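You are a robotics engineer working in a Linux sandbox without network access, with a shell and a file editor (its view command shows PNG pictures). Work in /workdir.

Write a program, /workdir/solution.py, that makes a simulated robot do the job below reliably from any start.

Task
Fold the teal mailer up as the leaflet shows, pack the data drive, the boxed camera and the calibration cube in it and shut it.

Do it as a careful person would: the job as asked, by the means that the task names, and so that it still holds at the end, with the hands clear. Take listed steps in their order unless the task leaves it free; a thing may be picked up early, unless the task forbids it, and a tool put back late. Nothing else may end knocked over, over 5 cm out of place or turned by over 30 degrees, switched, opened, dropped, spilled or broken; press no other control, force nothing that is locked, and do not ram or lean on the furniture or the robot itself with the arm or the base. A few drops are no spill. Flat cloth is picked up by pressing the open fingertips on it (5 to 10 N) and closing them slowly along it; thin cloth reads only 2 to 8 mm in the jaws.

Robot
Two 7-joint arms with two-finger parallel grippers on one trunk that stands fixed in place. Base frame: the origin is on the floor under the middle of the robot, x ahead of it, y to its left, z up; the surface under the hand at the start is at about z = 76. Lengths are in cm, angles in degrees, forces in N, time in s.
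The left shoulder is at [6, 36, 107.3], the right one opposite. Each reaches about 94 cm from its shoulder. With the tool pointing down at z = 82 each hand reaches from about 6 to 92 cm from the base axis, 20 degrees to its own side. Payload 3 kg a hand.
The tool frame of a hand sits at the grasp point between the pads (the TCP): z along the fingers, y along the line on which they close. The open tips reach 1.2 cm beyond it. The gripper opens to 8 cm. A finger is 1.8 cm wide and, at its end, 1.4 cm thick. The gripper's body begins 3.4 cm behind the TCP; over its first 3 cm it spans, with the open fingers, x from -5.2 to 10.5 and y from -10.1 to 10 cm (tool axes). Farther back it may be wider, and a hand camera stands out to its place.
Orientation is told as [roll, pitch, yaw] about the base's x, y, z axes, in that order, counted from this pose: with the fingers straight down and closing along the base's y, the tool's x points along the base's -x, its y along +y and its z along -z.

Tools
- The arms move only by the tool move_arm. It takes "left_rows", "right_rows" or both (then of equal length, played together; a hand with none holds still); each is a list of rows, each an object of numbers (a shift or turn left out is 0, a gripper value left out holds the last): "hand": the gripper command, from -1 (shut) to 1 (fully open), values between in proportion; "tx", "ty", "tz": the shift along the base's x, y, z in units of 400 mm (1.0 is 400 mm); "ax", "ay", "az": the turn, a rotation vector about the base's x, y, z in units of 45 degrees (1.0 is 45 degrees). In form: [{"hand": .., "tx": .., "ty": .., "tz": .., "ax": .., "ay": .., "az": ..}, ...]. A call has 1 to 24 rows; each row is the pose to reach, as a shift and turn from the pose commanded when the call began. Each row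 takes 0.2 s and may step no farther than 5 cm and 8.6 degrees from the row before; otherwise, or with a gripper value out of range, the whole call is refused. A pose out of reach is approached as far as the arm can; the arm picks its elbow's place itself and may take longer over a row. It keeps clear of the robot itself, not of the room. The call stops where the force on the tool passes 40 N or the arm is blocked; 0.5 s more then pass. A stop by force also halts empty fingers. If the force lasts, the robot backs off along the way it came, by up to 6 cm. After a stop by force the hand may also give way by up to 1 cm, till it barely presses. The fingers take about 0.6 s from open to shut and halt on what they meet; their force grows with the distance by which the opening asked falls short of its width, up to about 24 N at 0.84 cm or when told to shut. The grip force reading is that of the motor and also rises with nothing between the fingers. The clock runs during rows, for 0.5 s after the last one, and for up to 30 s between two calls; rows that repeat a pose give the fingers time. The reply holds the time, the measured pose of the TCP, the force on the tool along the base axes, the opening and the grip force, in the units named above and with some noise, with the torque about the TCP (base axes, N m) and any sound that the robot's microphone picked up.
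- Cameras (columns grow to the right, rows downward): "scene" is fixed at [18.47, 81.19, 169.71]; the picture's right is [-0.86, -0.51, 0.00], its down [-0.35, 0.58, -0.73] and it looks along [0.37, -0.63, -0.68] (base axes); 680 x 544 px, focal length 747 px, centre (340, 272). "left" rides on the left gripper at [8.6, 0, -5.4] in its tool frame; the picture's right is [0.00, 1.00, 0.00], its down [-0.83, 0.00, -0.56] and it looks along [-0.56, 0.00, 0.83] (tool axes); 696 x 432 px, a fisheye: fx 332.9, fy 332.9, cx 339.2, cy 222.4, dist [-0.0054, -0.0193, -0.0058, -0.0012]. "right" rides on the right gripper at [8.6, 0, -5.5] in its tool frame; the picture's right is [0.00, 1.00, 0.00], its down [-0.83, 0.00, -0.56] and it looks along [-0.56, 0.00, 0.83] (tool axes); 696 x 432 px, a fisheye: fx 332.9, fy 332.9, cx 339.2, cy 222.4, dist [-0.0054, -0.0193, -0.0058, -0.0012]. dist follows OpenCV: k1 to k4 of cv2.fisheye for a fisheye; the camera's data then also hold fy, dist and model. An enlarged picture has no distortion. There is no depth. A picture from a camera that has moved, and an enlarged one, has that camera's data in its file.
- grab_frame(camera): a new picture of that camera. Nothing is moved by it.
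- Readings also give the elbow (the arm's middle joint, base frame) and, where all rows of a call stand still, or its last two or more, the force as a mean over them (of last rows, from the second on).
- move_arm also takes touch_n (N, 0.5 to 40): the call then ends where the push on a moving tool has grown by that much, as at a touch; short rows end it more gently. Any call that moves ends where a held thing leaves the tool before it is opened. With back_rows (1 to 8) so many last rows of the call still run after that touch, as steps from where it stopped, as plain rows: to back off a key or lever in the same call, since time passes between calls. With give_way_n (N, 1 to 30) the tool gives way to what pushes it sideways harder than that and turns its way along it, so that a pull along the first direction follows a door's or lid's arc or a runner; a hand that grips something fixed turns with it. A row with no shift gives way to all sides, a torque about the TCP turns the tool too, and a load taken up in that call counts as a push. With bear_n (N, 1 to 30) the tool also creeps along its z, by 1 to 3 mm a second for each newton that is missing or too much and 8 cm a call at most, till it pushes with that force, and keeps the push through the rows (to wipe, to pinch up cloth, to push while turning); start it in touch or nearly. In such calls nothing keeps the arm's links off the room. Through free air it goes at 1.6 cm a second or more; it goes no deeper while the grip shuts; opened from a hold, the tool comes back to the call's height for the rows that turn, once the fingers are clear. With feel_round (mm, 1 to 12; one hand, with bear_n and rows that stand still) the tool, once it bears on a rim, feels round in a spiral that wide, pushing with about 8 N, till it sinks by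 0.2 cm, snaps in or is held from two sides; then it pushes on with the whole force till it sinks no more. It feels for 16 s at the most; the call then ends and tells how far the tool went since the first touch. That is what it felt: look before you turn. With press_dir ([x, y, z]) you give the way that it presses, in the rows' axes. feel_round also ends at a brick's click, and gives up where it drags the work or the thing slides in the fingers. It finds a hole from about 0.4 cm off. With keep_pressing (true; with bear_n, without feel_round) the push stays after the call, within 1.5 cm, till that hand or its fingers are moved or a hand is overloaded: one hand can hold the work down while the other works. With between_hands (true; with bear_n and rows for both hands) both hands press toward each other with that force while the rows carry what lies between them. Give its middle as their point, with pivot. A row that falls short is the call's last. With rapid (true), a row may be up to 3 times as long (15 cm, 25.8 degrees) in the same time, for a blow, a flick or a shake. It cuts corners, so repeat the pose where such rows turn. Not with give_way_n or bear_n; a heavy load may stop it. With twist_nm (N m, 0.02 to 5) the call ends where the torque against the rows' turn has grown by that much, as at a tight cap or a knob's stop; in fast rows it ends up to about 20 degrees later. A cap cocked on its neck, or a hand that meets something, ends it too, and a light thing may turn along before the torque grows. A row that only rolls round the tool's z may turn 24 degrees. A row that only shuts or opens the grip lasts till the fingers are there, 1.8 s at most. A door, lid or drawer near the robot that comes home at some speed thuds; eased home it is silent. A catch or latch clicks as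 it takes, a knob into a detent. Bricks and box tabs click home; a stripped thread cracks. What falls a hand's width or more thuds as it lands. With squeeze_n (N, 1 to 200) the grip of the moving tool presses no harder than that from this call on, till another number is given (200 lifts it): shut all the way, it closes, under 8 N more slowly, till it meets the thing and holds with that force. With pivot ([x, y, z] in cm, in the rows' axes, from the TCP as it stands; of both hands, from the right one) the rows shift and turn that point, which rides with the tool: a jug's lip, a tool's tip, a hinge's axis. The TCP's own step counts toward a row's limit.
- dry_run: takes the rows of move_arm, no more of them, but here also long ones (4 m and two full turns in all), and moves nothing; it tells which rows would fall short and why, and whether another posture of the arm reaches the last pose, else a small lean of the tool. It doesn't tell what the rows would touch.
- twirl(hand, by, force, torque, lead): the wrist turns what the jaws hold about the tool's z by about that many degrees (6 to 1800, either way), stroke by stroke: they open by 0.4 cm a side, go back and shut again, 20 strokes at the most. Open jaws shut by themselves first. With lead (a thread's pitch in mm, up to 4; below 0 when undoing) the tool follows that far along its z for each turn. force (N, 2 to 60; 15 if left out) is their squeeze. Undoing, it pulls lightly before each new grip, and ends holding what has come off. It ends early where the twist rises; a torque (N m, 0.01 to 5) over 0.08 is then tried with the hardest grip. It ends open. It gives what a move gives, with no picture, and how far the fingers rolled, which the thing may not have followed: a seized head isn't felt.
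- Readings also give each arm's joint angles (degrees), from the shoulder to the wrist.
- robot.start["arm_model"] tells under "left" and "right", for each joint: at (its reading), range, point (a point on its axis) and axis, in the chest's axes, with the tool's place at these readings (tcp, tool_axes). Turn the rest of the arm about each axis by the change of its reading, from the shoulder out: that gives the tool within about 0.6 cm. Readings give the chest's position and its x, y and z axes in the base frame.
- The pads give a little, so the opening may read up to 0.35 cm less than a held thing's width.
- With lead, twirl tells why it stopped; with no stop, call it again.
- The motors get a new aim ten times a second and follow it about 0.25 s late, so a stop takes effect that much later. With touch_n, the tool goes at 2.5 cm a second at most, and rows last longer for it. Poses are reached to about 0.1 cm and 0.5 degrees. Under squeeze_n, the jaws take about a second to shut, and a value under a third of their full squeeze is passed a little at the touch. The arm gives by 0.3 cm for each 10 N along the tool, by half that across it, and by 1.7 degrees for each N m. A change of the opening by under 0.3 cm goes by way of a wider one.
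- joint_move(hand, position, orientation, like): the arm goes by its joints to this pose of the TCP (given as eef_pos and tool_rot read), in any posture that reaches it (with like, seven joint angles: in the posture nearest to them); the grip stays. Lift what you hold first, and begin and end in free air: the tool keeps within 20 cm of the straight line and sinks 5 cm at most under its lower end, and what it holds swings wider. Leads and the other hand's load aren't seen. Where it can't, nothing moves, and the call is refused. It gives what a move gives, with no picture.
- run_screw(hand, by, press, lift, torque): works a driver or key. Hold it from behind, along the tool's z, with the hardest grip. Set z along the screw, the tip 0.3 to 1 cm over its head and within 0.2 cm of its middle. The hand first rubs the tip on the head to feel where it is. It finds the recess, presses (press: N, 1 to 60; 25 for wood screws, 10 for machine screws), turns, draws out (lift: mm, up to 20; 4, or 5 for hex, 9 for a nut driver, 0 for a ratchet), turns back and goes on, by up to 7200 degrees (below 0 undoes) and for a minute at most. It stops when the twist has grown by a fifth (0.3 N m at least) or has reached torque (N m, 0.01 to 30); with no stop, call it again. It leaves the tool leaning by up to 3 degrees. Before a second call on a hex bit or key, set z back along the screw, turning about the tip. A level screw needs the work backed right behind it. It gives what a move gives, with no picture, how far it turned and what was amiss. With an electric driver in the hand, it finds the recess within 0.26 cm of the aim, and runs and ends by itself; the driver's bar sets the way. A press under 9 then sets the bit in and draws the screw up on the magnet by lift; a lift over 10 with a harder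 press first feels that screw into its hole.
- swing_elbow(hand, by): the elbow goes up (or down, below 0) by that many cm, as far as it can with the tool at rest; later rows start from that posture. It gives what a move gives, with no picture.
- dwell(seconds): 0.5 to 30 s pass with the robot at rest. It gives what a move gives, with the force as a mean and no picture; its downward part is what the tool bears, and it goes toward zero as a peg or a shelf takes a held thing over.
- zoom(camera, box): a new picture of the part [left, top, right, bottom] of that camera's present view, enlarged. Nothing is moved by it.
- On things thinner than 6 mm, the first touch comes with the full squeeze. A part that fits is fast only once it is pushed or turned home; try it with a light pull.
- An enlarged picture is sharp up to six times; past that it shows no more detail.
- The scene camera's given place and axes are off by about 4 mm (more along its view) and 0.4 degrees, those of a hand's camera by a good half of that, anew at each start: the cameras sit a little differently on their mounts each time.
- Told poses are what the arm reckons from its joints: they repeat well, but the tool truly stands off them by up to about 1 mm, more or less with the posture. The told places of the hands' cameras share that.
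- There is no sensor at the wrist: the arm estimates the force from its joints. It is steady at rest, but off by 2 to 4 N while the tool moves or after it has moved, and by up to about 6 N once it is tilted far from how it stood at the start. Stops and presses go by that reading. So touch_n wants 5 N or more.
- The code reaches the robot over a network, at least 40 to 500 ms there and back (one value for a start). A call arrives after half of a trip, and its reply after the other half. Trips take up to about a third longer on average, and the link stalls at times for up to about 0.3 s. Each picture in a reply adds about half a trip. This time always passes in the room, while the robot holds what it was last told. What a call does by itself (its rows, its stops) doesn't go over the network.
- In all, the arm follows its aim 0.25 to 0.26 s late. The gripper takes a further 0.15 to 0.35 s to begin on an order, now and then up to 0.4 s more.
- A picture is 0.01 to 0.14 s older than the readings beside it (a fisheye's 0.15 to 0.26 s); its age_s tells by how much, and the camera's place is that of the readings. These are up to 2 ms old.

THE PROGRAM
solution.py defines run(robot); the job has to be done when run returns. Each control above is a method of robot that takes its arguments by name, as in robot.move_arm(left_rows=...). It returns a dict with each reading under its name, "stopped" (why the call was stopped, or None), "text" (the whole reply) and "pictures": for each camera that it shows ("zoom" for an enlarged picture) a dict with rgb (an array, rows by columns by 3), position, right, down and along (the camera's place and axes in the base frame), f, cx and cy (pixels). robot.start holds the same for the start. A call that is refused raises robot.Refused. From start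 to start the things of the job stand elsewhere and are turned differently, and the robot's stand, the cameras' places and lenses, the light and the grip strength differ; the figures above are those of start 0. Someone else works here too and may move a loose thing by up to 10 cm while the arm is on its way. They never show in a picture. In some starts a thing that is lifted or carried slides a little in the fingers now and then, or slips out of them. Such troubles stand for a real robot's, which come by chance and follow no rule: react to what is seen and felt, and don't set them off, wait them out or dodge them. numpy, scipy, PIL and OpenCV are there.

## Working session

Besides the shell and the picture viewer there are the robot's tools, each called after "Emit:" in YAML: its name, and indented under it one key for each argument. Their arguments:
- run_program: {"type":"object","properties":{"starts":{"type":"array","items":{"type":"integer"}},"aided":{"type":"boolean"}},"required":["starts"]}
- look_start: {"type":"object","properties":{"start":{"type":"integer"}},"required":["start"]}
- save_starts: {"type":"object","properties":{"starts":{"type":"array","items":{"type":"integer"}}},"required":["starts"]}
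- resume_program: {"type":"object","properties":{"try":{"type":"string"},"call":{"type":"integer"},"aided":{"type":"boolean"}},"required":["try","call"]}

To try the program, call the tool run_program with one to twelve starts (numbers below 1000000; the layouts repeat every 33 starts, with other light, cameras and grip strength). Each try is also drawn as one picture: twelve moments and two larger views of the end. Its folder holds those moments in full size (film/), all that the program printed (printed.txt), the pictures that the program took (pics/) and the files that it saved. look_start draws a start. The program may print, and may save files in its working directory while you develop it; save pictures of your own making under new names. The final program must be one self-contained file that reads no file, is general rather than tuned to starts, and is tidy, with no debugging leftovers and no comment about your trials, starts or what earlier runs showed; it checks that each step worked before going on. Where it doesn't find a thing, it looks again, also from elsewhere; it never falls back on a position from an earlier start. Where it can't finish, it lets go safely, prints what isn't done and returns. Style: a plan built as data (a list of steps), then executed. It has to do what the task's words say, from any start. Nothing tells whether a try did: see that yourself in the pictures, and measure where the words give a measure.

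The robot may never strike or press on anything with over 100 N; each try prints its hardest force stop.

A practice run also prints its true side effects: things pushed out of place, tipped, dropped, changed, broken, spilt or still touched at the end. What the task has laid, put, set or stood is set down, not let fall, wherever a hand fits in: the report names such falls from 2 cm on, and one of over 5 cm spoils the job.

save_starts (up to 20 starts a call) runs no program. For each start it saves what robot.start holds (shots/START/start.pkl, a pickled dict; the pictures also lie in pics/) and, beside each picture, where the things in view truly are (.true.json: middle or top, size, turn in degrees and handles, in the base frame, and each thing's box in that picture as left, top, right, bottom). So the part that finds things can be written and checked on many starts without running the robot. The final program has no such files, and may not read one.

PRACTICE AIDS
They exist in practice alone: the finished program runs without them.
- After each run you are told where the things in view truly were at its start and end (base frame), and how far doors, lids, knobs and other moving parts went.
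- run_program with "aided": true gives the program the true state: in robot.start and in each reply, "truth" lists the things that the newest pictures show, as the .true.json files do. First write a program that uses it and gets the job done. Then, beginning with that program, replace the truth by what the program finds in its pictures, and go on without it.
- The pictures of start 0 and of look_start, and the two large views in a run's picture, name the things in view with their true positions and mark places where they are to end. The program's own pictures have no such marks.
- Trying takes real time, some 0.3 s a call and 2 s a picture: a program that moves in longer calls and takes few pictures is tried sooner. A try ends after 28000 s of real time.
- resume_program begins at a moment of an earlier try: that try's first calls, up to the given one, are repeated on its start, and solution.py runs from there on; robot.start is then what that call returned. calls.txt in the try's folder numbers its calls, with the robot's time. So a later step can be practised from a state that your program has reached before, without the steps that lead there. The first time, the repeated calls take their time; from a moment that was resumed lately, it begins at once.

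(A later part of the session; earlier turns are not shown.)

Emit:
run_program:
  starts: [0,2,4,5,7,8,10,11,13,14,16,18]
  aided: true

```text
start 0: the program ran to its end; ended at 24 s after 14 calls; force stops 0; side effects: none; picture: runs/063_start0/film.png
truly, at the start (base frame, cm): teal mailer middle [54.8, 1.2, 76.1], turned -105.0 degrees; data drive middle [54.7, -36.3, 77.3], turned -25.0 degrees; teal mailer inside top [55.1, 1.1, 76.3], turned -105.0 degrees; boxed camera middle [57.4, -29.3, 77.7], turned -18.0 degrees; calibration cube middle [52.2, -42.8, 77.8], turned -9.0 degrees; teal mailer left outer wall middle [58.0, 13.0, 76.1], turned to -0.0 degrees (shut 90.0, open 0.0); teal mailer left back ear middle [65.9, 10.0, 76.1], turned to 0.0 degrees (shut 90.0, open 0.0); teal mailer left wall top middle [58.9, 16.1, 76.1], turned to 0.0 degrees (shut 90.0, open 0.0); teal mailer left inner wall middle [59.7, 19.2, 76.1], turned to 0.0 degrees (shut 90.0, open 0.0); teal mailer left front ear middle [49.7, 14.5, 76.1], turned to -0.0 degrees (shut 90.0, open 0.0); teal mailer back wall middle [63.0, -1.1, 76.1], turned to -0.0 degrees (shut 90.0, open 0.0); teal mailer left lid wing middle [73.9, 6.6, 76.1], turned to 0.0 degrees (shut 90.0, open 0.0); teal mailer front wall middle [46.5, 3.5, 76.1], turned to 0.0 degrees (shut 90.0, open 0.0); teal mailer lid middle [71.1, -3.3, 76.1], turned to -0.0 degrees (shut 90.0, open 0.0); post tray middle [54.7, -36.3, 76.6], turned -21.0 degrees; teal mailer right back ear middle [59.8, -12.1, 76.1], turned to 0.0 degrees (shut 90.0, open 0.0)
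truly, at the end (base frame, cm): teal mailer middle [54.8, 1.2, 76.1], turned -105.0 degrees; data drive middle [54.7, -36.3, 77.3], turned -25.0 degrees; teal mailer inside top [55.1, 1.1, 76.3], turned -105.0 degrees; boxed camera middle [57.4, -29.3, 77.7], turned -18.0 degrees; calibration cube middle [52.2, -42.8, 77.8], turned -9.0 degrees; teal mailer right outer wall middle [51.5, -10.6, 76.1], turned to -0.0 degrees (shut 90.0, open 0.0); teal mailer left outer wall middle [58.0, 13.0, 76.1], turned to -0.0 degrees (shut 90.0, open 0.0); teal mailer right back ear middle [59.8, -12.1, 76.1], turned to 0.0 degrees (shut 90.0, open 0.0); teal mailer right wall top middle [50.6, -13.7, 76.1], turned to 0.0 degrees (shut 90.0, open 0.0); teal mailer left back ear middle [65.9, 10.0, 76.1], turned to 0.0 degrees (shut 90.0, open 0.0); teal mailer left wall top middle [58.9, 16.1, 76.1], turned to 0.0 degrees (shut 90.0, open 0.0); teal mailer right inner wall middle [49.8, -16.8, 76.1], turned to 0.0 degrees (shut 90.0, open 0.0); teal mailer left inner wall middle [59.7, 19.2, 76.1], turned to 0.0 degrees (shut 90.0, open 0.0); teal mailer left front ear middle [49.7, 14.5, 76.1], turned to -0.0 degrees (shut 90.0, open 0.0); teal mailer right front ear middle [43.6, -7.6, 76.1], turned to -0.0 degrees (shut 90.0, open 0.0); teal mailer back wall middle [63.0, -1.1, 76.1], turned to -0.0 degrees (shut 90.0, open 0.0)
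truly, parts that move: teal mailer left outer wall turns from 90 (shut) to 0 (open) degrees: -0 at the start, -0 to -0 on the way, -0 at the end; teal mailer left back ear turns from 90 (shut) to 0 (open) degrees: 0 at the start, 0 to 0 on the way, 0 at the end; teal mailer left wall top turns from 90 (shut) to 0 (open) degrees: 0 at the start, 0 to 0 on the way, 0 at the end; teal mailer left inner wall turns from 90 (shut) to 0 (open) degrees: 0 at the start, 0 to 0 on the way, 0 at the end; teal mailer left front ear turns from 90 (shut) to 0 (open) degrees: -0 at the start, -0 to -0 on the way, -0 at the end; teal mailer back wall turns from 90 (shut) to 0 (open) degrees: -0 at the start, -0 to -0 on the way, -0 at the end; teal mailer left lid wing turns from 90 (shut) to 0 (open) degrees: 0 at the start, 0 to 0 on the way, 0 at the end; teal mailer front wall turns from 90 (shut) to 0 (open) degrees: 0 at the start, 0 to 0 on the way, 0 at the end
The mailer is folded, packed and shut.

start 2: the program ran to its end; ended at 23 s after 14 calls; force stops 0; side effects: none; picture: runs/063_start2/film.png
truly, at the start (base frame, cm): teal mailer middle [60.1, 10.6, 76.1], turned -85.0 degrees; data drive middle [62.5, -24.7, 77.3], turned -128.0 degrees; teal mailer inside top [60.5, 10.6, 76.3], turned -85.0 degrees; boxed camera middle [68.7, -28.9, 77.7], turned -121.0 degrees; calibration cube middle [56.7, -20.8, 77.8], turned -112.0 degrees; teal mailer front wall middle [51.6, 9.8, 76.1], turned to 0.0 degrees (shut 90.0, open 0.0); teal mailer left outer wall middle [59.0, 22.8, 76.1], turned to -0.0 degrees (shut 90.0, open 0.0); teal mailer left front ear middle [50.7, 21.3, 76.1], turned to -0.0 degrees (shut 90.0, open 0.0); teal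 mailer left wall top middle [58.8, 26.0, 76.1], turned to 0.0 degrees (shut 90.0, open 0.0); teal mailer back wall middle [68.6, 11.3, 76.1], turned to -0.0 degrees (shut 90.0, open 0.0); post tray middle [62.5, -24.7, 76.6], turned -124.0 degrees; teal mailer left back ear middle [67.5, 22.7, 76.1], turned to 0.0 degrees (shut 90.0, open 0.0); teal mailer left inner wall middle [58.5, 29.2, 76.1], turned to 0.0 degrees (shut 90.0, open 0.0); teal mailer right front ear middle [52.7, -1.6, 76.1], turned to -0.0 degrees (shut 90.0, open 0.0); teal mailer right outer wall middle [61.1, -1.6, 76.1], turned to -0.0 degrees (shut 90.0, open 0.0); teal mailer right back ear middle [69.4, -0.2, 76.1], turned to 0.0 degrees (shut 90.0, open 0.0)
truly, at the end (base frame, cm): teal mailer middle [60.1, 10.6, 76.1], turned -85.0 degrees; data drive middle [62.5, -24.7, 77.3], turned -128.0 degrees; teal mailer inside top [60.5, 10.6, 76.3], turned -85.0 degrees; boxed camera middle [68.7, -28.9, 77.7], turned -121.0 degrees; calibration cube middle [56.7, -20.8, 77.8], turned -112.0 degrees; teal mailer left outer wall middle [59.0, 22.8, 76.1], turned to -0.0 degrees (shut 90.0, open 0.0); teal mailer right outer wall middle [61.1, -1.6, 76.1], turned to -0.0 degrees (shut 90.0, open 0.0); teal mailer left wall top middle [58.8, 26.0, 76.1], turned to 0.0 degrees (shut 90.0, open 0.0); teal mailer right wall top middle [61.4, -4.9, 76.1], turned to 0.0 degrees (shut 90.0, open 0.0); teal mailer left back ear middle [67.5, 22.7, 76.1], turned to 0.0 degrees (shut 90.0, open 0.0); teal mailer right back ear middle [69.4, -0.2, 76.1], turned to 0.0 degrees (shut 90.0, open 0.0); teal mailer left inner wall middle [58.5, 29.2, 76.1], turned to 0.0 degrees (shut 90.0, open 0.0);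 teal mailer right inner wall middle [61.6, -8.0, 76.1], turned to 0.0 degrees (shut 90.0, open 0.0); teal mailer left front ear middle [50.7, 21.3, 76.1], turned to -0.0 degrees (shut 90.0, open 0.0); teal mailer right front ear middle [52.7, -1.6, 76.1], turned to -0.0 degrees (shut 90.0, open 0.0); teal mailer back wall middle [68.6, 11.3, 76.1], turned to -0.0 degrees (shut 90.0, open 0.0)
truly, parts that move: teal mailer front wall turns from 90 (shut) to 0 (open) degrees: 0 at the start, 0 to 0 on the way, 0 at the end; teal mailer left outer wall turns from 90 (shut) to 0 (open) degrees: -0 at the start, -0 to -0 on the way, -0 at the end; teal mailer left front ear turns from 90 (shut) to 0 (open) degrees: -0 at the start, -0 to -0 on the way, -0 at the end; teal mailer left wall top turns from 90 (shut) to 0 (open) degrees: 0 at the start, 0 to 0 on the way, 0 at the end; teal mailer back wall turns from 90 (shut) to 0 (open) degrees: -0 at the start, -0 to -0 on the way, -0 at the end; teal mailer left back ear turns from 90 (shut) to 0 (open) degrees: 0 at the start, 0 to 0 on the way, 0 at the end; teal mailer left inner wall turns from 90 (shut) to 0 (open) degrees: 0 at the start, 0 to 0 on the way, 0 at the end; teal mailer right front ear turns from 90 (shut) to 0 (open) degrees: -0 at the start, -0 to -0 on the way, -0 at the end
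The mailer is folded, packed and shut.

start 4: the program ran to its end; ended at 23 s after 14 calls; force stops 0; side effects: none; picture: runs/063_start4/film.png
truly, at the start (base frame, cm): teal mailer middle [55.7, 29.5, 76.1], turned -89.0 degrees; data drive middle [57.7, -11.4, 77.3], turned -140.0 degrees; teal mailer inside top [56.1, 29.5, 76.3], turned -89.0 degrees; boxed camera middle [62.9, -16.8, 77.7], turned -133.0 degrees; calibration cube middle [52.9, -6.4, 77.8], turned -124.0 degrees; teal mailer left outer wall middle [55.5, 41.7, 76.1], turned to -0.0 degrees (shut 90.0, open 0.0); teal mailer left back ear middle [63.9, 41.1, 76.1], turned to 0.0 degrees (shut 90.0, open 0.0); teal mailer back wall middle [64.2, 29.6, 76.1], turned to -0.0 degrees (shut 90.0, open 0.0); teal mailer left wall top middle [55.4, 45.0, 76.1], turned to 0.0 degrees (shut 90.0, open 0.0); teal mailer left front ear middle [47.1, 40.8, 76.1], turned to -0.0 degrees (shut 90.0, open 0.0); teal mailer front wall middle [47.1, 29.3, 76.1], turned to 0.0 degrees (shut 90.0, open 0.0); post tray middle [57.7, -11.4, 76.6], turned -136.0 degrees; teal mailer left inner wall middle [55.4, 48.1, 76.1], turned to 0.0 degrees (shut 90.0, open 0.0); teal mailer left lid wing middle [72.5, 40.1, 76.1], turned to 0.0 degrees (shut 90.0, open 0.0); teal mailer lid middle [72.6, 29.8, 76.1], turned to -0.0 degrees (shut 90.0, open 0.0); teal mailer right outer wall middle [55.9, 17.2, 76.1], turned to -0.0 degrees (shut 90.0, open 0.0)
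truly, at the end (base frame, cm): teal mailer middle [55.7, 29.5, 76.1], turned -89.0 degrees; data drive middle [57.7, -11.4, 77.3], turned -140.0 degrees; teal mailer inside top [56.1, 29.5, 76.3], turned -89.0 degrees; boxed camera middle [62.9, -16.8, 77.7], turned -133.0 degrees; calibration cube middle [52.9, -6.4, 77.8], turned -124.0 degrees; teal mailer right outer wall middle [55.9, 17.2, 76.1], turned to -0.0 degrees (shut 90.0, open 0.0); teal mailer left outer wall middle [55.5, 41.7, 76.1], turned to -0.0 degrees (shut 90.0, open 0.0); teal mailer right wall top middle [55.9, 14.0, 76.1], turned to 0.0 degrees (shut 90.0, open 0.0); teal mailer left wall top middle [55.4, 45.0, 76.1], turned to 0.0 degrees (shut 90.0, open 0.0); teal mailer left back ear middle [63.9, 41.1, 76.1], turned to 0.0 degrees (shut 90.0, open 0.0); teal mailer right inner wall middle [56.0, 10.8, 76.1], turned to 0.0 degrees (shut 90.0, open 0.0); teal mailer right back ear middle [64.3, 18.1, 76.1], turned to 0.0 degrees (shut 90.0, open 0.0); teal mailer left inner wall middle [55.4, 48.1, 76.1], turned to 0.0 degrees (shut 90.0, open 0.0); teal mailer right front ear middle [47.4, 17.9, 76.1], turned to -0.0 degrees (shut 90.0, open 0.0); teal mailer left front ear middle [47.1, 40.8, 76.1], turned to -0.0 degrees (shut 90.0, open 0.0); teal mailer back wall middle [64.2, 29.6, 76.1], turned to -0.0 degrees (shut 90.0, open 0.0)
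truly, parts that move: teal mailer left outer wall turns from 90 (shut) to 0 (open) degrees: -0 at the start, -0 to -0 on the way, -0 at the end; teal mailer left back ear turns from 90 (shut) to 0 (open) degrees: 0 at the start, 0 to 0 on the way, 0 at the end; teal mailer back wall turns from 90 (shut) to 0 (open) degrees: -0 at the start, -0 to -0 on the way, -0 at the end; teal mailer left wall top turns from 90 (shut) to 0 (open) degrees: 0 at the start, 0 to 0 on the way, 0 at the end; teal mailer left front ear turns from 90 (shut) to 0 (open) degrees: -0 at the start, -0 to -0 on the way, -0 at the end; teal mailer front wall turns from 90 (shut) to 0 (open) degrees: 0 at the start, 0 to 0 on the way, 0 at the end; teal mailer left inner wall turns from 90 (shut) to 0 (open) degrees: 0 at the start, 0 to 0 on the way, 0 at the end; teal mailer left lid wing turns from 90 (shut) to 0 (open) degrees: 0 at the start, 0 to 0 on the way, 0 at the end
The mailer is folded, packed and shut.

start 5: the program ran to its end; ended at 23 s after 14 calls; force stops 0; side effects: none; picture: runs/063_start5/film.png
truly, at the start (base frame, cm): teal mailer middle [54.7, 12.2, 76.1], turned -120.0 degrees; data drive middle [58.0, -28.7, 77.3], turned -27.0 degrees; teal mailer inside top [55.1, 12.0, 76.3], turned -120.0 degrees; boxed camera middle [60.9, -21.8, 77.7], turned -20.0 degrees; calibration cube middle [55.2, -35.1, 77.8], turned -11.0 degrees; teal mailer front wall middle [47.4, 16.5, 76.1], turned to 0.0 degrees (shut 90.0, open 0.0); teal mailer right front ear middle [41.7, 6.5, 76.1], turned to -0.0 degrees (shut 90.0, open 0.0); teal mailer right outer wall middle [48.6, 1.6, 76.1], turned to -0.0 degrees (shut 90.0, open 0.0); teal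 mailer back wall middle [62.1, 7.9, 76.1], turned to -0.0 degrees (shut 90.0, open 0.0); teal mailer left front ear middle [53.2, 26.3, 76.1], turned to -0.0 degrees (shut 90.0, open 0.0); teal mailer left outer wall middle [60.9, 22.8, 76.1], turned to -0.0 degrees (shut 90.0, open 0.0); post tray middle [58.0, -28.7, 76.6], turned -23.0 degrees; teal mailer right wall top middle [46.9, -1.2, 76.1], turned to 0.0 degrees (shut 90.0, open 0.0); teal mailer right back ear middle [56.2, -2.0, 76.1], turned to 0.0 degrees (shut 90.0, open 0.0); teal mailer left wall top middle [62.5, 25.6, 76.1], turned to 0.0 degrees (shut 90.0, open 0.0); teal mailer left back ear middle [67.8, 17.9, 76.1], turned to 0.0 degrees (shut 90.0, open 0.0)
truly, at the end (base frame, cm): teal mailer middle [54.7, 12.2, 76.1], turned -120.0 degrees; data drive middle [58.0, -28.7, 77.3], turned -27.0 degrees; teal mailer inside top [55.1, 12.0, 76.3], turned -120.0 degrees; boxed camera middle [60.9, -21.8, 77.7], turned -20.0 degrees; calibration cube middle [55.2, -35.1, 77.8], turned -11.0 degrees; teal mailer right outer wall middle [48.6, 1.6, 76.1], turned to -0.0 degrees (shut 90.0, open 0.0); teal mailer left outer wall middle [60.9, 22.8, 76.1], turned to -0.0 degrees (shut 90.0, open 0.0); teal mailer right wall top middle [46.9, -1.2, 76.1], turned to 0.0 degrees (shut 90.0, open 0.0); teal mailer left wall top middle [62.5, 25.6, 76.1], turned to 0.0 degrees (shut 90.0, open 0.0); teal mailer right back ear middle [56.2, -2.0, 76.1], turned to 0.0 degrees (shut 90.0, open 0.0); teal mailer left back ear middle [67.8, 17.9, 76.1], turned to 0.0 degrees (shut 90.0, open 0.0); teal mailer left inner wall middle [64.1, 28.3, 76.1], turned to 0.0 degrees (shut 90.0, open 0.0); teal mailer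 right inner wall middle [45.3, -3.9, 76.1], turned to 0.0 degrees (shut 90.0, open 0.0); teal mailer right front ear middle [41.7, 6.5, 76.1], turned to -0.0 degrees (shut 90.0, open 0.0); teal mailer left front ear middle [53.2, 26.3, 76.1], turned to -0.0 degrees (shut 90.0, open 0.0); teal mailer back wall middle [62.1, 7.9, 76.1], turned to -0.0 degrees (shut 90.0, open 0.0)
truly, parts that move: teal mailer front wall turns from 90 (shut) to 0 (open) degrees: 0 at the start, 0 to 0 on the way, 0 at the end; teal mailer right front ear turns from 90 (shut) to 0 (open) degrees: -0 at the start, -0 to -0 on the way, -0 at the end; teal mailer right outer wall turns from 90 (shut) to 0 (open) degrees: -0 at the start, -0 to -0 on the way, -0 at the end; teal mailer back wall turns from 90 (shut) to 0 (open) degrees: -0 at the start, -0 to -0 on the way, -0 at the end; teal mailer left front ear turns from 90 (shut) to 0 (open) degrees: -0 at the start, -0 to -0 on the way, -0 at the end; teal mailer left outer wall turns from 90 (shut) to 0 (open) degrees: -0 at the start, -0 to -0 on the way, -0 at the end; teal mailer right wall top turns from 90 (shut) to 0 (open) degrees: 0 at the start, 0 to 0 on the way, 0 at the end; teal mailer right back ear turns from 90 (shut) to 0 (open) degrees: 0 at the start, 0 to 0 on the way, 0 at the end
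The mailer is folded, packed and shut.

start 7: the program ran to its end; ended at 20 s after 14 calls; force stops 0; side effects: none; picture: runs/063_start7/film.png
truly, at the start (base frame, cm): teal mailer middle [61.5, 12.8, 76.1], turned -115.0 degrees; data drive middle [63.5, -24.6, 77.3], turned -158.0 degrees; teal mailer inside top [61.9, 12.7, 76.3], turned -115.0 degrees; boxed camera middle [66.8, -31.4, 77.7], turned -151.0 degrees; calibration cube middle [60.5, -18.3, 77.8], turned -142.0 degrees; teal mailer left front ear middle [58.7, 26.8, 76.1], turned to -0.0 degrees (shut 90.0, open 0.0); teal mailer left outer wall middle [66.7, 24.0, 76.1], turned to -0.0 degrees (shut 90.0, open 0.0); teal mailer left wall top middle [68.1, 26.9, 76.1], turned to 0.0 degrees (shut 90.0, open 0.0); teal mailer left inner wall middle [69.4, 29.8, 76.1], turned to 0.0 degrees (shut 90.0, open 0.0); teal mailer front wall middle [53.8, 16.4, 76.1], turned to 0.0 degrees (shut 90.0, open 0.0); teal mailer left back ear middle [74.0, 19.7, 76.1], turned to 0.0 degrees (shut 90.0, open 0.0); teal mailer back wall middle [69.3, 9.2, 76.1], turned to -0.0 degrees (shut 90.0, open 0.0); post tray middle [63.5, -24.6, 76.6], turned -154.0 degrees; teal mailer right front ear middle [49.1, 6.0, 76.1], turned to -0.0 degrees (shut 90.0, open 0.0); teal mailer left lid wing middle [81.3, 15.0, 76.1], turned to 0.0 degrees (shut 90.0, open 0.0); teal mailer right outer wall middle [56.4, 1.7, 76.1], turned to -0.0 degrees (shut 90.0, open 0.0)
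truly, at the end (base frame, cm): teal mailer middle [61.5, 12.8, 76.1], turned -115.0 degrees; data drive middle [63.5, -24.6, 77.3], turned -158.0 degrees; teal mailer inside top [61.9, 12.7, 76.3], turned -115.0 degrees; boxed camera middle [66.8, -31.4, 77.7], turned -151.0 degrees; calibration cube middle [60.5, -18.3, 77.8], turned -142.0 degrees; teal mailer left outer wall middle [66.7, 24.0, 76.1], turned to -0.0 degrees (shut 90.0, open 0.0); teal mailer right outer wall middle [56.4, 1.7, 76.1], turned to -0.0 degrees (shut 90.0, open 0.0); teal mailer left wall top middle [68.1, 26.9, 76.1], turned to 0.0 degrees (shut 90.0, open 0.0); teal mailer right wall top middle [55.0, -1.2, 76.1], turned to 0.0 degrees (shut 90.0, open 0.0); teal mailer left back ear middle [74.0, 19.7, 76.1], turned to 0.0 degrees (shut 90.0, open 0.0); teal mailer right back ear middle [64.3, -1.1, 76.1], turned to 0.0 degrees (shut 90.0, open 0.0); teal mailer left inner wall middle [69.4, 29.8, 76.1], turned to 0.0 degrees (shut 90.0, open 0.0); teal mailer right inner wall middle [53.7, -4.1, 76.1], turned to 0.0 degrees (shut 90.0, open 0.0); teal mailer left front ear middle [58.7, 26.8, 76.1], turned to -0.0 degrees (shut 90.0, open 0.0); teal mailer right front ear middle [49.1, 6.0, 76.1], turned to -0.0 degrees (shut 90.0, open 0.0); teal mailer back wall middle [69.3, 9.2, 76.1], turned to -0.0 degrees (shut 90.0, open 0.0)
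truly, parts that move: teal mailer left front ear turns from 90 (shut) to 0 (open) degrees: -0 at the start, -0 to -0 on the way, -0 at the end; teal mailer left outer wall turns from 90 (shut) to 0 (open) degrees: -0 at the start, -0 to -0 on the way, -0 at the end; teal mailer left wall top turns from 90 (shut) to 0 (open) degrees: 0 at the start, 0 to 0 on the way, 0 at the end; teal mailer left inner wall turns from 90 (shut) to 0 (open) degrees: 0 at the start, 0 to 0 on the way, 0 at the end; teal mailer front wall turns from 90 (shut) to 0 (open) degrees: 0 at the start, 0 to 0 on the way, 0 at the end; teal mailer left back ear turns from 90 (shut) to 0 (open) degrees: 0 at the start, 0 to 0 on the way, 0 at the end; teal mailer back wall turns from 90 (shut) to 0 (open) degrees: -0 at the start, -0 to -0 on the way, -0 at the end; teal mailer right front ear turns from 90 (shut) to 0 (open) degrees: -0 at the start, -0 to -0 on the way, -0 at the end
The mailer is folded, packed and shut.

start 8: the program ran to its end; ended at 20 s after 14 calls; force stops 0; side effects: none; picture: runs/063_start8/film.png
truly, at the start (base frame, cm): teal mailer middle [53.8, 16.0, 76.1], turned -95.0 degrees; data drive middle [58.9, -22.1, 77.3], turned 100.0 degrees; teal mailer inside top [54.2, 16.0, 76.3], turned -95.0 degrees; boxed camera middle [51.6, -23.9, 77.7], turned 107.0 degrees; calibration cube middle [65.7, -20.3, 77.8], turned 116.0 degrees; post tray middle [58.9, -22.1, 76.6], turned 104.0 degrees; toy eggplant middle [77.2, -29.7, 77.6], turned -81.0 degrees; teal mailer right inner wall middle [52.1, -2.6, 76.1], turned to 0.0 degrees (shut 90.0, open 0.0); teal mailer left outer wall middle [54.9, 28.2, 76.1], turned to -0.0 degrees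 (shut 90.0, open 0.0); teal mailer left wall top middle [55.2, 31.4, 76.1], turned to 0.0 degrees (shut 90.0, open 0.0); teal mailer left back ear middle [63.2, 26.7, 76.1], turned to 0.0 degrees (shut 90.0, open 0.0); teal mailer left front ear middle [46.4, 28.2, 76.1], turned to -0.0 degrees (shut 90.0, open 0.0); teal mailer left inner wall middle [55.4, 34.6, 76.1], turned to 0.0 degrees (shut 90.0, open 0.0); teal mailer right wall top middle [52.4, 0.6, 76.1], turned to 0.0 degrees (shut 90.0, open 0.0); teal mailer back wall middle [62.3, 15.2, 76.1], turned to -0.0 degrees (shut 90.0, open 0.0); teal mailer front wall middle [45.3, 16.8, 76.1], turned to 0.0 degrees (shut 90.0, open 0.0)
truly, at the end (base frame, cm): teal mailer middle [53.8, 16.0, 76.1], turned -95.0 degrees; data drive middle [58.9, -22.1, 77.3], turned 100.0 degrees; teal mailer inside top [54.2, 16.0, 76.3], turned -95.0 degrees; boxed camera middle [51.6, -23.9, 77.7], turned 107.0 degrees; calibration cube middle [65.7, -20.3, 77.8], turned 116.0 degrees; teal mailer left outer wall middle [54.9, 28.2, 76.1], turned to -0.0 degrees (shut 90.0, open 0.0); teal mailer right outer wall middle [52.7, 3.8, 76.1], turned to -0.0 degrees (shut 90.0, open 0.0); teal mailer left wall top middle [55.2, 31.4, 76.1], turned to 0.0 degrees (shut 90.0, open 0.0); teal mailer left back ear middle [63.2, 26.7, 76.1], turned to 0.0 degrees (shut 90.0, open 0.0); teal mailer right back ear middle [61.1, 3.8, 76.1], turned to 0.0 degrees (shut 90.0, open 0.0); teal mailer right wall top middle [52.4, 0.6, 76.1], turned to 0.0 degrees (shut 90.0, open 0.0); teal mailer left inner wall middle [55.4, 34.6, 76.1], turned to 0.0 degrees (shut 90.0, open 0.0); teal mailer right inner wall middle [52.1, -2.6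, 76.1], turned to 0.0 degrees (shut 90.0, open 0.0); teal mailer left front ear middle [46.4, 28.2, 76.1], turned to -0.0 degrees (shut 90.0, open 0.0); teal mailer right front ear middle [44.4, 5.3, 76.1], turned to -0.0 degrees (shut 90.0, open 0.0); teal mailer back wall middle [62.3, 15.2, 76.1], turned to -0.0 degrees (shut 90.0, open 0.0)
truly, parts that move: teal mailer right inner wall turns from 90 (shut) to 0 (open) degrees: 0 at the start, 0 to 0 on the way, 0 at the end; teal mailer left outer wall turns from 90 (shut) to 0 (open) degrees: -0 at the start, -0 to -0 on the way, -0 at the end; teal mailer left wall top turns from 90 (shut) to 0 (open) degrees: 0 at the start, 0 to 0 on the way, 0 at the end; teal mailer left back ear turns from 90 (shut) to 0 (open) degrees: 0 at the start, 0 to 0 on the way, 0 at the end; teal mailer left front ear turns from 90 (shut) to 0 (open) degrees: -0 at the start, -0 to -0 on the way, -0 at the end; teal mailer left inner wall turns from 90 (shut) to 0 (open) degrees: 0 at the start, 0 to 0 on the way, 0 at the end; teal mailer right wall top turns from 90 (shut) to 0 (open) degrees: 0 at the start, 0 to 0 on the way, 0 at the end; teal mailer back wall turns from 90 (shut) to 0 (open) degrees: -0 at the start, -0 to -0 on the way, -0 at the end
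The mailer is folded, packed and shut.

start 10: the program ran to its end; ended at 27 s after 14 calls; force stops 0; side effects: none; picture: runs/063_start10/film.png
truly, at the start (base frame, cm): teal mailer middle [57.0, 9.9, 76.1], turned -97.0 degrees; data drive middle [63.7, -25.3, 77.3], turned -160.0 degrees; teal mailer inside top [57.4, 9.8, 76.3], turned -97.0 degrees; boxed camera middle [66.7, -32.2, 77.7], turned -153.0 degrees; calibration cube middle [60.8, -18.9, 77.8], turned -144.0 degrees; teal mailer left outer wall middle [58.5, 22.0, 76.1], turned to -0.0 degrees (shut 90.0, open 0.0); teal mailer left front ear middle [50.1, 22.3, 76.1], turned to -0.0 degrees (shut 90.0, open 0.0); teal mailer left wall top middle [59.0, 25.2, 76.1], turned to 0.0 degrees (shut 90.0, open 0.0); teal mailer front wall middle [48.5, 11.0, 76.1], turned to 0.0 degrees (shut 90.0, open 0.0); teal mailer left inner wall middle [59.4, 28.4, 76.1], turned to 0.0 degrees (shut 90.0, open 0.0); post tray middle [63.7, -25.3, 76.6], turned -156.0 degrees; teal mailer left back ear middle [66.8, 20.2, 76.1], turned to 0.0 degrees (shut 90.0, open 0.0); teal mailer back wall middle [65.5, 8.8, 76.1], turned to -0.0 degrees (shut 90.0, open 0.0); teal mailer right front ear middle [47.2, -0.4, 76.1], turned to -0.0 degrees (shut 90.0, open 0.0); teal mailer right outer wall middle [55.4, -2.3, 76.1], turned to -0.0 degrees (shut 90.0, open 0.0); teal mailer left lid wing middle [75.2, 18.0, 76.1], turned to 0.0 degrees (shut 90.0, open 0.0)
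truly, at the end (base frame, cm): teal mailer middle [57.0, 9.9, 76.1], turned -97.0 degrees; data drive middle [63.7, -25.3, 77.3], turned -160.0 degrees; teal mailer inside top [57.4, 9.8, 76.3], turned -97.0 degrees; boxed camera middle [66.7, -32.2, 77.7], turned -153.0 degrees; calibration cube middle [60.8, -18.9, 77.8], turned -144.0 degrees; teal mailer left outer wall middle [58.5, 22.0, 76.1], turned to -0.0 degrees (shut 90.0, open 0.0); teal mailer right outer wall middle [55.4, -2.3, 76.1], turned to -0.0 degrees (shut 90.0, open 0.0); teal mailer left wall top middle [59.0, 25.2, 76.1], turned to 0.0 degrees (shut 90.0, open 0.0); teal mailer left back ear middle [66.8, 20.2, 76.1], turned to 0.0 degrees (shut 90.0, open 0.0); teal mailer right back ear middle [63.9, -2.6, 76.1], turned to 0.0 degrees (shut 90.0, open 0.0); teal mailer right wall top middle [55.0, -5.5, 76.1], turned to 0.0 degrees (shut 90.0, open 0.0); teal mailer left inner wall middle [59.4, 28.4, 76.1], turned to 0.0 degrees (shut 90.0, open 0.0); teal mailer right inner wall middle [54.6, -8.6, 76.1], turned to 0.0 degrees (shut 90.0, open 0.0); teal mailer left front ear middle [50.1, 22.3, 76.1], turned to -0.0 degrees (shut 90.0, open 0.0); teal mailer right front ear middle [47.2, -0.4, 76.1], turned to -0.0 degrees (shut 90.0, open 0.0); teal mailer back wall middle [65.5, 8.8, 76.1], turned to -0.0 degrees (shut 90.0, open 0.0)
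truly, parts that move: teal mailer left outer wall turns from 90 (shut) to 0 (open) degrees: -0 at the start, -0 to -0 on the way, -0 at the end; teal mailer left front ear turns from 90 (shut) to 0 (open) degrees: -0 at the start, -0 to -0 on the way, -0 at the end; teal mailer left wall top turns from 90 (shut) to 0 (open) degrees: 0 at the start, 0 to 0 on the way, 0 at the end; teal mailer front wall turns from 90 (shut) to 0 (open) degrees: 0 at the start, 0 to 0 on the way, 0 at the end; teal mailer left inner wall turns from 90 (shut) to 0 (open) degrees: 0 at the start, 0 to 0 on the way, 0 at the end; teal mailer left back ear turns from 90 (shut) to 0 (open) degrees: 0 at the start, 0 to 0 on the way, 0 at the end; teal mailer back wall turns from 90 (shut) to 0 (open) degrees: -0 at the start, -0 to -0 on the way, -0 at the end; teal mailer right front ear turns from 90 (shut) to 0 (open) degrees: -0 at the start, -0 to -0 on the way, -0 at the end
The mailer is folded, packed and shut.

start 11: the program ran to its end; ended at 26 s after 14 calls; force stops 0; side effects: none; picture: runs/063_start11/film.png
truly, at the start (base frame, cm): teal mailer middle [58.1, 19.7, 76.1], turned -86.0 degrees; data drive middle [64.3, -22.1, 77.3], turned -19.0 degrees; teal mailer inside top [58.5, 19.7, 76.3], turned -86.0 degrees; boxed camera middle [66.2, -14.9, 77.7], turned -12.0 degrees; calibration cube middle [62.5, -28.9, 77.8], turned -3.0 degrees; teal mailer back wall middle [66.7, 20.3, 76.1], turned to -0.0 degrees (shut 90.0, open 0.0); teal mailer right back ear middle [67.3, 8.8, 76.1], turned to 0.0 degrees (shut 90.0, open 0.0); teal mailer left back ear middle [65.7, 31.7, 76.1], turned to 0.0 degrees (shut 90.0, open 0.0); teal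 mailer lid middle [75.0, 20.9, 76.1], turned to -0.0 degrees (shut 90.0, open 0.0); teal mailer right outer wall middle [58.9, 7.5, 76.1], turned to -0.0 degrees (shut 90.0, open 0.0); teal mailer front wall middle [49.6, 19.1, 76.1], turned to -0.0 degrees (shut 90.0, open 0.0); teal mailer left outer wall middle [57.3, 31.9, 76.1], turned to -0.0 degrees (shut 90.0, open 0.0); teal mailer right wall top middle [59.1, 4.3, 76.1], turned to 0.0 degrees (shut 90.0, open 0.0); teal mailer right lid wing middle [75.8, 10.6, 76.1], turned to 0.0 degrees (shut 90.0, open 0.0); teal mailer left lid wing middle [74.4, 31.2, 76.1], turned to 0.0 degrees (shut 90.0, open 0.0); teal mailer left wall top middle [57.1, 35.2, 76.1], turned to 0.0 degrees (shut 90.0, open 0.0)
truly, at the end (base frame, cm): teal mailer middle [58.1, 19.7, 76.1], turned -86.0 degrees; data drive middle [64.3, -22.1, 77.3], turned -19.0 degrees; teal mailer inside top [58.5, 19.7, 76.3], turned -86.0 degrees; boxed camera middle [66.2, -14.9, 77.7], turned -12.0 degrees; calibration cube middle [62.5, -28.9, 77.8], turned -3.0 degrees; teal mailer left outer wall middle [57.3, 31.9, 76.1], turned to -0.0 degrees (shut 90.0, open 0.0); teal mailer right outer wall middle [58.9, 7.5, 76.1], turned to -0.0 degrees (shut 90.0, open 0.0); teal mailer left wall top middle [57.1, 35.2, 76.1], turned to 0.0 degrees (shut 90.0, open 0.0); teal mailer right wall top middle [59.1, 4.3, 76.1], turned to 0.0 degrees (shut 90.0, open 0.0); teal mailer left back ear middle [65.7, 31.7, 76.1], turned to 0.0 degrees (shut 90.0, open 0.0); teal mailer right back ear middle [67.3, 8.8, 76.1], turned to 0.0 degrees (shut 90.0, open 0.0); teal mailer left inner wall middle [56.9, 38.3, 76.1], turned to 0.0 degrees (shut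 90.0, open 0.0); teal mailer right inner wall middle [59.4, 1.1, 76.1], turned to 0.0 degrees (shut 90.0, open 0.0); teal mailer right front ear middle [50.5, 7.7, 76.1], turned to -0.0 degrees (shut 90.0, open 0.0); teal mailer left front ear middle [48.9, 30.6, 76.1], turned to -0.0 degrees (shut 90.0, open 0.0); teal mailer back wall middle [66.7, 20.3, 76.1], turned to -0.0 degrees (shut 90.0, open 0.0)
truly, parts that move: teal mailer back wall turns from 90 (shut) to 0 (open) degrees: -0 at the start, -0 to -0 on the way, -0 at the end; teal mailer right back ear turns from 90 (shut) to 0 (open) degrees: 0 at the start, 0 to 0 on the way, 0 at the end; teal mailer left back ear turns from 90 (shut) to 0 (open) degrees: 0 at the start, 0 to 0 on the way, 0 at the end; teal mailer lid turns from 90 (shut) to 0 (open) degrees: -0 at the start, -0 to -0 on the way, -0 at the end; teal mailer right outer wall turns from 90 (shut) to 0 (open) degrees: -0 at the start, -0 to -0 on the way, -0 at the end; teal mailer front wall turns from 90 (shut) to 0 (open) degrees: -0 at the start, -0 to -0 on the way, -0 at the end; teal mailer left outer wall turns from 90 (shut) to 0 (open) degrees: -0 at the start, -0 to -0 on the way, -0 at the end; teal mailer right wall top turns from 90 (shut) to 0 (open) degrees: 0 at the start, 0 to 0 on the way, 0 at the end
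The mailer is folded, packed and shut.

start 13: the program ran to its end; ended at 22 s after 14 calls; force stops 0; side effects: none; picture: runs/063_start13/film.png
truly, at the start (base frame, cm): teal mailer middle [59.3, 14.9, 76.1], turned -81.0 degrees; data drive middle [70.5, -29.8, 77.3], turned 14.0 degrees; teal mailer inside top [59.7, 14.9, 76.3], turned -81.0 degrees; boxed camera middle [68.2, -22.7, 77.7], turned 21.0 degrees; calibration cube middle [72.6, -36.5, 77.8], turned 30.0 degrees; teal mailer back wall middle [67.7, 16.3, 76.1], turned to -0.0 degrees (shut 90.0, open 0.0); teal mailer left back ear middle [65.7, 27.6, 76.1], turned to 0.0 degrees (shut 90.0, open 0.0); teal mailer left outer wall middle [57.2, 26.9, 76.1], turned to -0.0 degrees (shut 90.0, open 0.0); teal mailer left wall top middle [56.7, 30.1, 76.1], turned to 0.0 degrees (shut 90.0, open 0.0); teal mailer lid middle [76.0, 17.7, 76.1], turned to -0.0 degrees (shut 90.0, open 0.0); teal mailer front wall middle [50.9, 13.5, 76.1], turned to -0.0 degrees (shut 90.0, open 0.0); teal mailer left lid wing middle [74.4, 27.9, 76.1], turned to 0.0 degrees (shut 90.0, open 0.0); teal mailer left front ear middle [49.1, 24.8, 76.1], turned to -0.0 degrees (shut 90.0, open 0.0); teal mailer right back ear middle [69.5, 4.9, 76.1], turned to 0.0 degrees (shut 90.0, open 0.0); teal mailer left inner wall middle [56.2, 33.3, 76.1], turned to 0.0 degrees (shut 90.0, open 0.0); teal mailer right outer wall middle [61.3, 2.8, 76.1], turned to -0.0 degrees (shut 90.0, open 0.0)
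truly, at the end (base frame, cm): teal mailer middle [59.3, 14.9, 76.1], turned -81.0 degrees; data drive middle [70.5, -29.8, 77.3], turned 14.0 degrees; teal mailer inside top [59.7, 14.9, 76.3], turned -81.0 degrees; boxed camera middle [68.2, -22.7, 77.7], turned 21.0 degrees; calibration cube middle [72.6, -36.5, 77.8], turned 30.0 degrees; teal mailer right outer wall middle [61.3, 2.8, 76.1], turned to -0.0 degrees (shut 90.0, open 0.0); teal mailer left outer wall middle [57.2, 26.9, 76.1], turned to -0.0 degrees (shut 90.0, open 0.0); teal mailer right wall top middle [61.8, -0.4, 76.1], turned to 0.0 degrees (shut 90.0, open 0.0); teal mailer left wall top middle [56.7, 30.1, 76.1], turned to 0.0 degrees (shut 90.0, open 0.0); teal mailer right back ear middle [69.5, 4.9, 76.1], turned to 0.0 degrees (shut 90.0, open 0.0); teal mailer left back ear middle [65.7, 27.6, 76.1], turned to 0.0 degrees (shut 90.0, open 0.0); teal mailer right inner wall middle [62.3, -3.5, 76.1], turned to 0.0 degrees (shut 90.0, open 0.0); teal mailer left inner wall middle [56.2, 33.3, 76.1], turned to 0.0 degrees (shut 90.0, open 0.0); teal mailer right front ear middle [52.9, 2.2, 76.1], turned to -0.0 degrees (shut 90.0, open 0.0); teal mailer left front ear middle [49.1, 24.8, 76.1], turned to -0.0 degrees (shut 90.0, open 0.0); teal mailer back wall middle [67.7, 16.3, 76.1], turned to -0.0 degrees (shut 90.0, open 0.0)
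truly, parts that move: teal mailer back wall turns from 90 (shut) to 0 (open) degrees: -0 at the start, -0 to -0 on the way, -0 at the end; teal mailer left back ear turns from 90 (shut) to 0 (open) degrees: 0 at the start, 0 to 0 on the way, 0 at the end; teal mailer left outer wall turns from 90 (shut) to 0 (open) degrees: -0 at the start, -0 to -0 on the way, -0 at the end; teal mailer left wall top turns from 90 (shut) to 0 (open) degrees: 0 at the start, 0 to 0 on the way, 0 at the end; teal mailer lid turns from 90 (shut) to 0 (open) degrees: -0 at the start, -0 to -0 on the way, -0 at the end; teal mailer front wall turns from 90 (shut) to 0 (open) degrees: -0 at the start, -0 to -0 on the way, -0 at the end; teal mailer left lid wing turns from 90 (shut) to 0 (open) degrees: 0 at the start, 0 to 0 on the way, 0 at the end; teal mailer left front ear turns from 90 (shut) to 0 (open) degrees: -0 at the start, -0 to -0 on the way, -0 at the end
The mailer is folded, packed and shut.

start 14: the program ran to its end; ended at 25 s after 14 calls; force stops 0; side effects: none; picture: runs/063_start14/film.png
truly, at the start (base frame, cm): teal mailer middle [59.0, 15.1, 76.1], turned -128.0 degrees; data drive middle [58.0, -21.4, 77.3], turned -141.0 degrees; teal mailer inside top [59.3, 14.9, 76.3], turned -128.0 degrees; boxed camera middle [63.1, -26.9, 77.7], turned -134.0 degrees; calibration cube middle [53.2, -16.3, 77.8], turned -125.0 degrees; teal mailer left outer wall middle [66.6, 24.7, 76.1], turned to -0.0 degrees (shut 90.0, open 0.0); teal mailer left wall top middle [68.6, 27.2, 76.1], turned to 0.0 degrees (shut 90.0, open 0.0); teal mailer front wall middle [52.3, 20.4, 76.1], turned to 0.0 degrees (shut 90.0, open 0.0); teal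 mailer back wall middle [65.7, 9.8, 76.1], turned to -0.0 degrees (shut 90.0, open 0.0); teal mailer left back ear middle [72.7, 18.9, 76.1], turned to 0.0 degrees (shut 90.0, open 0.0); teal mailer left front ear middle [59.5, 29.3, 76.1], turned to -0.0 degrees (shut 90.0, open 0.0); teal mailer left inner wall middle [70.6, 29.7, 76.1], turned to 0.0 degrees (shut 90.0, open 0.0); teal mailer left lid wing middle [78.8, 12.6, 76.1], turned to 0.0 degrees (shut 90.0, open 0.0); teal mailer right outer wall middle [51.4, 5.5, 76.1], turned to -0.0 degrees (shut 90.0, open 0.0); teal mailer lid middle [72.3, 4.6, 76.1], turned to -0.0 degrees (shut 90.0, open 0.0); teal mailer right back ear middle [58.5, 0.9, 76.1], turned to 0.0 degrees (shut 90.0, open 0.0)
truly, at the end (base frame, cm): teal mailer middle [59.0, 15.1, 76.1], turned -128.0 degrees; data drive middle [58.0, -21.4, 77.3], turned -141.0 degrees; teal mailer inside top [59.3, 14.9, 76.3], turned -128.0 degrees; boxed camera middle [63.1, -26.9, 77.7], turned -134.0 degrees; calibration cube middle [53.2, -16.3, 77.8], turned -125.0 degrees; teal mailer right outer wall middle [51.4, 5.5, 76.1], turned to -0.0 degrees (shut 90.0, open 0.0); teal mailer left outer wall middle [66.6, 24.7, 76.1], turned to -0.0 degrees (shut 90.0, open 0.0); teal mailer right back ear middle [58.5, 0.9, 76.1], turned to 0.0 degrees (shut 90.0, open 0.0); teal mailer right wall top middle [49.4, 3.0, 76.1], turned to 0.0 degrees (shut 90.0, open 0.0); teal mailer left back ear middle [72.7, 18.9, 76.1], turned to 0.0 degrees (shut 90.0, open 0.0); teal mailer left wall top middle [68.6, 27.2, 76.1], turned to 0.0 degrees (shut 90.0, open 0.0); teal mailer right inner wall middle [47.4, 0.5, 76.1], turned to 0.0 degrees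 (shut 90.0, open 0.0); teal mailer left inner wall middle [70.6, 29.7, 76.1], turned to 0.0 degrees (shut 90.0, open 0.0); teal mailer left front ear middle [59.5, 29.3, 76.1], turned to -0.0 degrees (shut 90.0, open 0.0); teal mailer right front ear middle [45.3, 11.3, 76.1], turned to -0.0 degrees (shut 90.0, open 0.0); teal mailer back wall middle [65.7, 9.8, 76.1], turned to -0.0 degrees (shut 90.0, open 0.0)
truly, parts that move: teal mailer left outer wall turns from 90 (shut) to 0 (open) degrees: -0 at the start, -0 to -0 on the way, -0 at the end; teal mailer left wall top turns from 90 (shut) to 0 (open) degrees: 0 at the start, 0 to 0 on the way, 0 at the end; teal mailer front wall turns from 90 (shut) to 0 (open) degrees: 0 at the start, 0 to 0 on the way, 0 at the end; teal mailer back wall turns from 90 (shut) to 0 (open) degrees: -0 at the start, -0 to -0 on the way, -0 at the end; teal mailer left back ear turns from 90 (shut) to 0 (open) degrees: 0 at the start, 0 to 0 on the way, 0 at the end; teal mailer left front ear turns from 90 (shut) to 0 (open) degrees: -0 at the start, -0 to -0 on the way, -0 at the end; teal mailer left inner wall turns from 90 (shut) to 0 (open) degrees: 0 at the start, 0 to 0 on the way, 0 at the end; teal mailer left lid wing turns from 90 (shut) to 0 (open) degrees: 0 at the start, 0 to 0 on the way, 0 at the end
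The mailer is folded, packed and shut.

start 16: the program ran to its end; ended at 23 s after 14 calls; force stops 0; side effects: none; picture: runs/063_start16/film.png
truly, at the start (base frame, cm): teal mailer middle [59.6, 7.4, 76.1], turned -98.0 degrees; data drive middle [61.7, -27.6, 77.3], turned 85.0 degrees; teal mailer inside top [60.0, 7.4, 76.3], turned -98.0 degrees; boxed camera middle [54.2, -27.4, 77.7], turned 92.0 degrees; calibration cube middle [68.7, -27.8, 77.8], turned 101.0 degrees; teal mailer front wall middle [51.1, 8.6, 76.1], turned to 0.0 degrees (shut 90.0, open 0.0); teal mailer left front ear middle [52.8, 19.9, 76.1], turned to -0.0 degrees (shut 90.0, open 0.0); teal mailer left outer wall middle [61.2, 19.6, 76.1], turned to -0.0 degrees (shut 90.0, open 0.0); teal mailer left wall top middle [61.6, 22.8, 76.1], turned to 0.0 degrees (shut 90.0, open 0.0); teal mailer back wall middle [68.1, 6.3, 76.1], turned to -0.0 degrees (shut 90.0, open 0.0); post tray middle [61.7, -27.6, 76.6], turned 89.0 degrees; teal mailer right front ear middle [49.7, -2.8, 76.1], turned to -0.0 degrees (shut 90.0, open 0.0); teal mailer left back ear middle [69.4, 17.7, 76.1], turned to 0.0 degrees (shut 90.0, open 0.0); teal mailer left inner wall middle [62.1, 25.9, 76.1], turned to 0.0 degrees (shut 90.0, open 0.0); teal mailer right outer wall middle [58.0, -4.7, 76.1], turned to -0.0 degrees (shut 90.0, open 0.0); teal mailer right wall top middle [57.5, -7.9, 76.1], turned to 0.0 degrees (shut 90.0, open 0.0)
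truly, at the end (base frame, cm): teal mailer middle [59.6, 7.4, 76.1], turned -98.0 degrees; data drive middle [61.7, -27.6, 77.3], turned 85.0 degrees; teal mailer inside top [60.0, 7.4, 76.3], turned -98.0 degrees; boxed camera middle [54.2, -27.4, 77.7], turned 92.0 degrees; calibration cube middle [68.7, -27.8, 77.8], turned 101.0 degrees; teal mailer left outer wall middle [61.2, 19.6, 76.1], turned to -0.0 degrees (shut 90.0, open 0.0); teal mailer right outer wall middle [58.0, -4.7, 76.1], turned to -0.0 degrees (shut 90.0, open 0.0); teal mailer left wall top middle [61.6, 22.8, 76.1], turned to 0.0 degrees (shut 90.0, open 0.0); teal mailer right wall top middle [57.5, -7.9, 76.1], turned to 0.0 degrees (shut 90.0, open 0.0); teal mailer left back ear middle [69.4, 17.7, 76.1], turned to 0.0 degrees (shut 90.0, open 0.0); teal mailer right back ear middle [66.4, -5.1, 76.1], turned to 0.0 degrees (shut 90.0, open 0.0); teal mailer left inner wall middle [62.1, 25.9, 76.1], turned to 0.0 degrees (shut 90.0, open 0.0); teal mailer right inner wall middle [57.1, -11.1, 76.1], turned to 0.0 degrees (shut 90.0, open 0.0); teal mailer left front ear middle [52.8, 19.9, 76.1], turned to -0.0 degrees (shut 90.0, open 0.0); teal mailer right front ear middle [49.7, -2.8, 76.1], turned to -0.0 degrees (shut 90.0, open 0.0); teal mailer back wall middle [68.1, 6.3, 76.1], turned to -0.0 degrees (shut 90.0, open 0.0)
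truly, parts that move: teal mailer front wall turns from 90 (shut) to 0 (open) degrees: 0 at the start, 0 to 0 on the way, 0 at the end; teal mailer left front ear turns from 90 (shut) to 0 (open) degrees: -0 at the start, -0 to -0 on the way, -0 at the end; teal mailer left outer wall turns from 90 (shut) to 0 (open) degrees: -0 at the start, -0 to -0 on the way, -0 at the end; teal mailer left wall top turns from 90 (shut) to 0 (open) degrees: 0 at the start, 0 to 0 on the way, 0 at the end; teal mailer back wall turns from 90 (shut) to 0 (open) degrees: -0 at the start, -0 to -0 on the way, -0 at the end; teal mailer right front ear turns from 90 (shut) to 0 (open) degrees: -0 at the start, -0 to -0 on the way, -0 at the end; teal mailer left back ear turns from 90 (shut) to 0 (open) degrees: 0 at the start, 0 to 0 on the way, 0 at the end; teal mailer left inner wall turns from 90 (shut) to 0 (open) degrees: 0 at the start, 0 to 0 on the way, 0 at the end
The mailer is folded, packed and shut.

start 18: the program ran to its end; ended at 20 s after 14 calls; force stops 0; side effects: none; picture: runs/063_start18/film.png
truly, at the start (base frame, cm): teal mailer middle [56.1, 12.0, 76.1], turned -90.0 degrees; data drive middle [63.6, -21.1, 77.3], turned 74.0 degrees; teal mailer inside top [56.5, 12.0, 76.3], turned -90.0 degrees; boxed camera middle [56.2, -19.6, 77.7], turned 81.0 degrees; calibration cube middle [70.4, -22.6, 77.8], turned 90.0 degrees; teal mailer left front ear middle [47.6, 23.4, 76.1], turned to -0.0 degrees (shut 90.0, open 0.0); teal mailer left outer wall middle [56.1, 24.2, 76.1], turned to -0.0 degrees (shut 90.0, open 0.0); teal mailer left wall top middle [56.0, 27.4, 76.1], turned to 0.0 degrees (shut 90.0, open 0.0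); teal mailer left inner wall middle [56.0, 30.6, 76.1], turned to 0.0 degrees (shut 90.0, open 0.0); post tray middle [63.6, -21.1, 76.6], turned 78.0 degrees; teal mailer front wall middle [47.6, 11.9, 76.1], turned to 0.0 degrees (shut 90.0, open 0.0); teal mailer left back ear middle [64.5, 23.5, 76.1], turned to 0.0 degrees (shut 90.0, open 0.0); teal mailer right inner wall middle [56.2, -6.7, 76.1], turned to 0.0 degrees (shut 90.0, open 0.0); teal mailer back wall middle [64.7, 12.0, 76.1], turned to -0.0 degrees (shut 90.0, open 0.0); teal mailer right wall top middle [56.2, -3.5, 76.1], turned to 0.0 degrees (shut 90.0, open 0.0); teal mailer left lid wing middle [73.1, 22.4, 76.1], turned to 0.0 degrees (shut 90.0, open 0.0)
truly, at the end (base frame, cm): teal mailer middle [56.1, 12.0, 76.1], turned -90.0 degrees; data drive middle [63.6, -21.1, 77.3], turned 74.0 degrees; teal mailer inside top [56.5, 12.0, 76.3], turned -90.0 degrees; boxed camera middle [56.2, -19.6, 77.7], turned 81.0 degrees; calibration cube middle [70.4, -22.6, 77.8], turned 90.0 degrees; teal mailer left outer wall middle [56.1, 24.2, 76.1], turned to -0.0 degrees (shut 90.0, open 0.0); teal mailer right outer wall middle [56.1, -0.3, 76.1], turned to -0.0 degrees (shut 90.0, open 0.0); teal mailer left wall top middle [56.0, 27.4, 76.1], turned to 0.0 degrees (shut 90.0, open 0.0); teal mailer left back ear middle [64.5, 23.5, 76.1], turned to 0.0 degrees (shut 90.0, open 0.0); teal mailer right wall top middle [56.2, -3.5, 76.1], turned to 0.0 degrees (shut 90.0, open 0.0); teal mailer right back ear middle [64.6, 0.5, 76.1], turned to 0.0 degrees (shut 90.0, open 0.0); teal mailer left inner wall middle [56.0, 30.6, 76.1], turned to 0.0 degrees (shut 90.0, open 0.0); teal mailer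 right inner wall middle [56.2, -6.7, 76.1], turned to 0.0 degrees (shut 90.0, open 0.0); teal mailer left front ear middle [47.6, 23.4, 76.1], turned to -0.0 degrees (shut 90.0, open 0.0); teal mailer right front ear middle [47.7, 0.4, 76.1], turned to -0.0 degrees (shut 90.0, open 0.0); teal mailer back wall middle [64.7, 12.0, 76.1], turned to -0.0 degrees (shut 90.0, open 0.0)
truly, parts that move: teal mailer left front ear turns from 90 (shut) to 0 (open) degrees: -0 at the start, -0 to -0 on the way, -0 at the end; teal mailer left outer wall turns from 90 (shut) to 0 (open) degrees: -0 at the start, -0 to -0 on the way, -0 at the end; teal mailer left wall top turns from 90 (shut) to 0 (open) degrees: 0 at the start, 0 to 0 on the way, 0 at the end; teal mailer left inner wall turns from 90 (shut) to 0 (open) degrees: 0 at the start, 0 to 0 on the way, 0 at the end; teal mailer front wall turns from 90 (shut) to 0 (open) degrees: 0 at the start, 0 to 0 on the way, 0 at the end; teal mailer left back ear turns from 90 (shut) to 0 (open) degrees: 0 at the start, 0 to 0 on the way, 0 at the end; teal mailer right inner wall turns from 90 (shut) to 0 (open) degrees: 0 at the start, 0 to 0 on the way, 0 at the end; teal mailer back wall turns from 90 (shut) to 0 (open) degrees: -0 at the start, -0 to -0 on the way, -0 at the end
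The mailer is folded, packed and shut.
```

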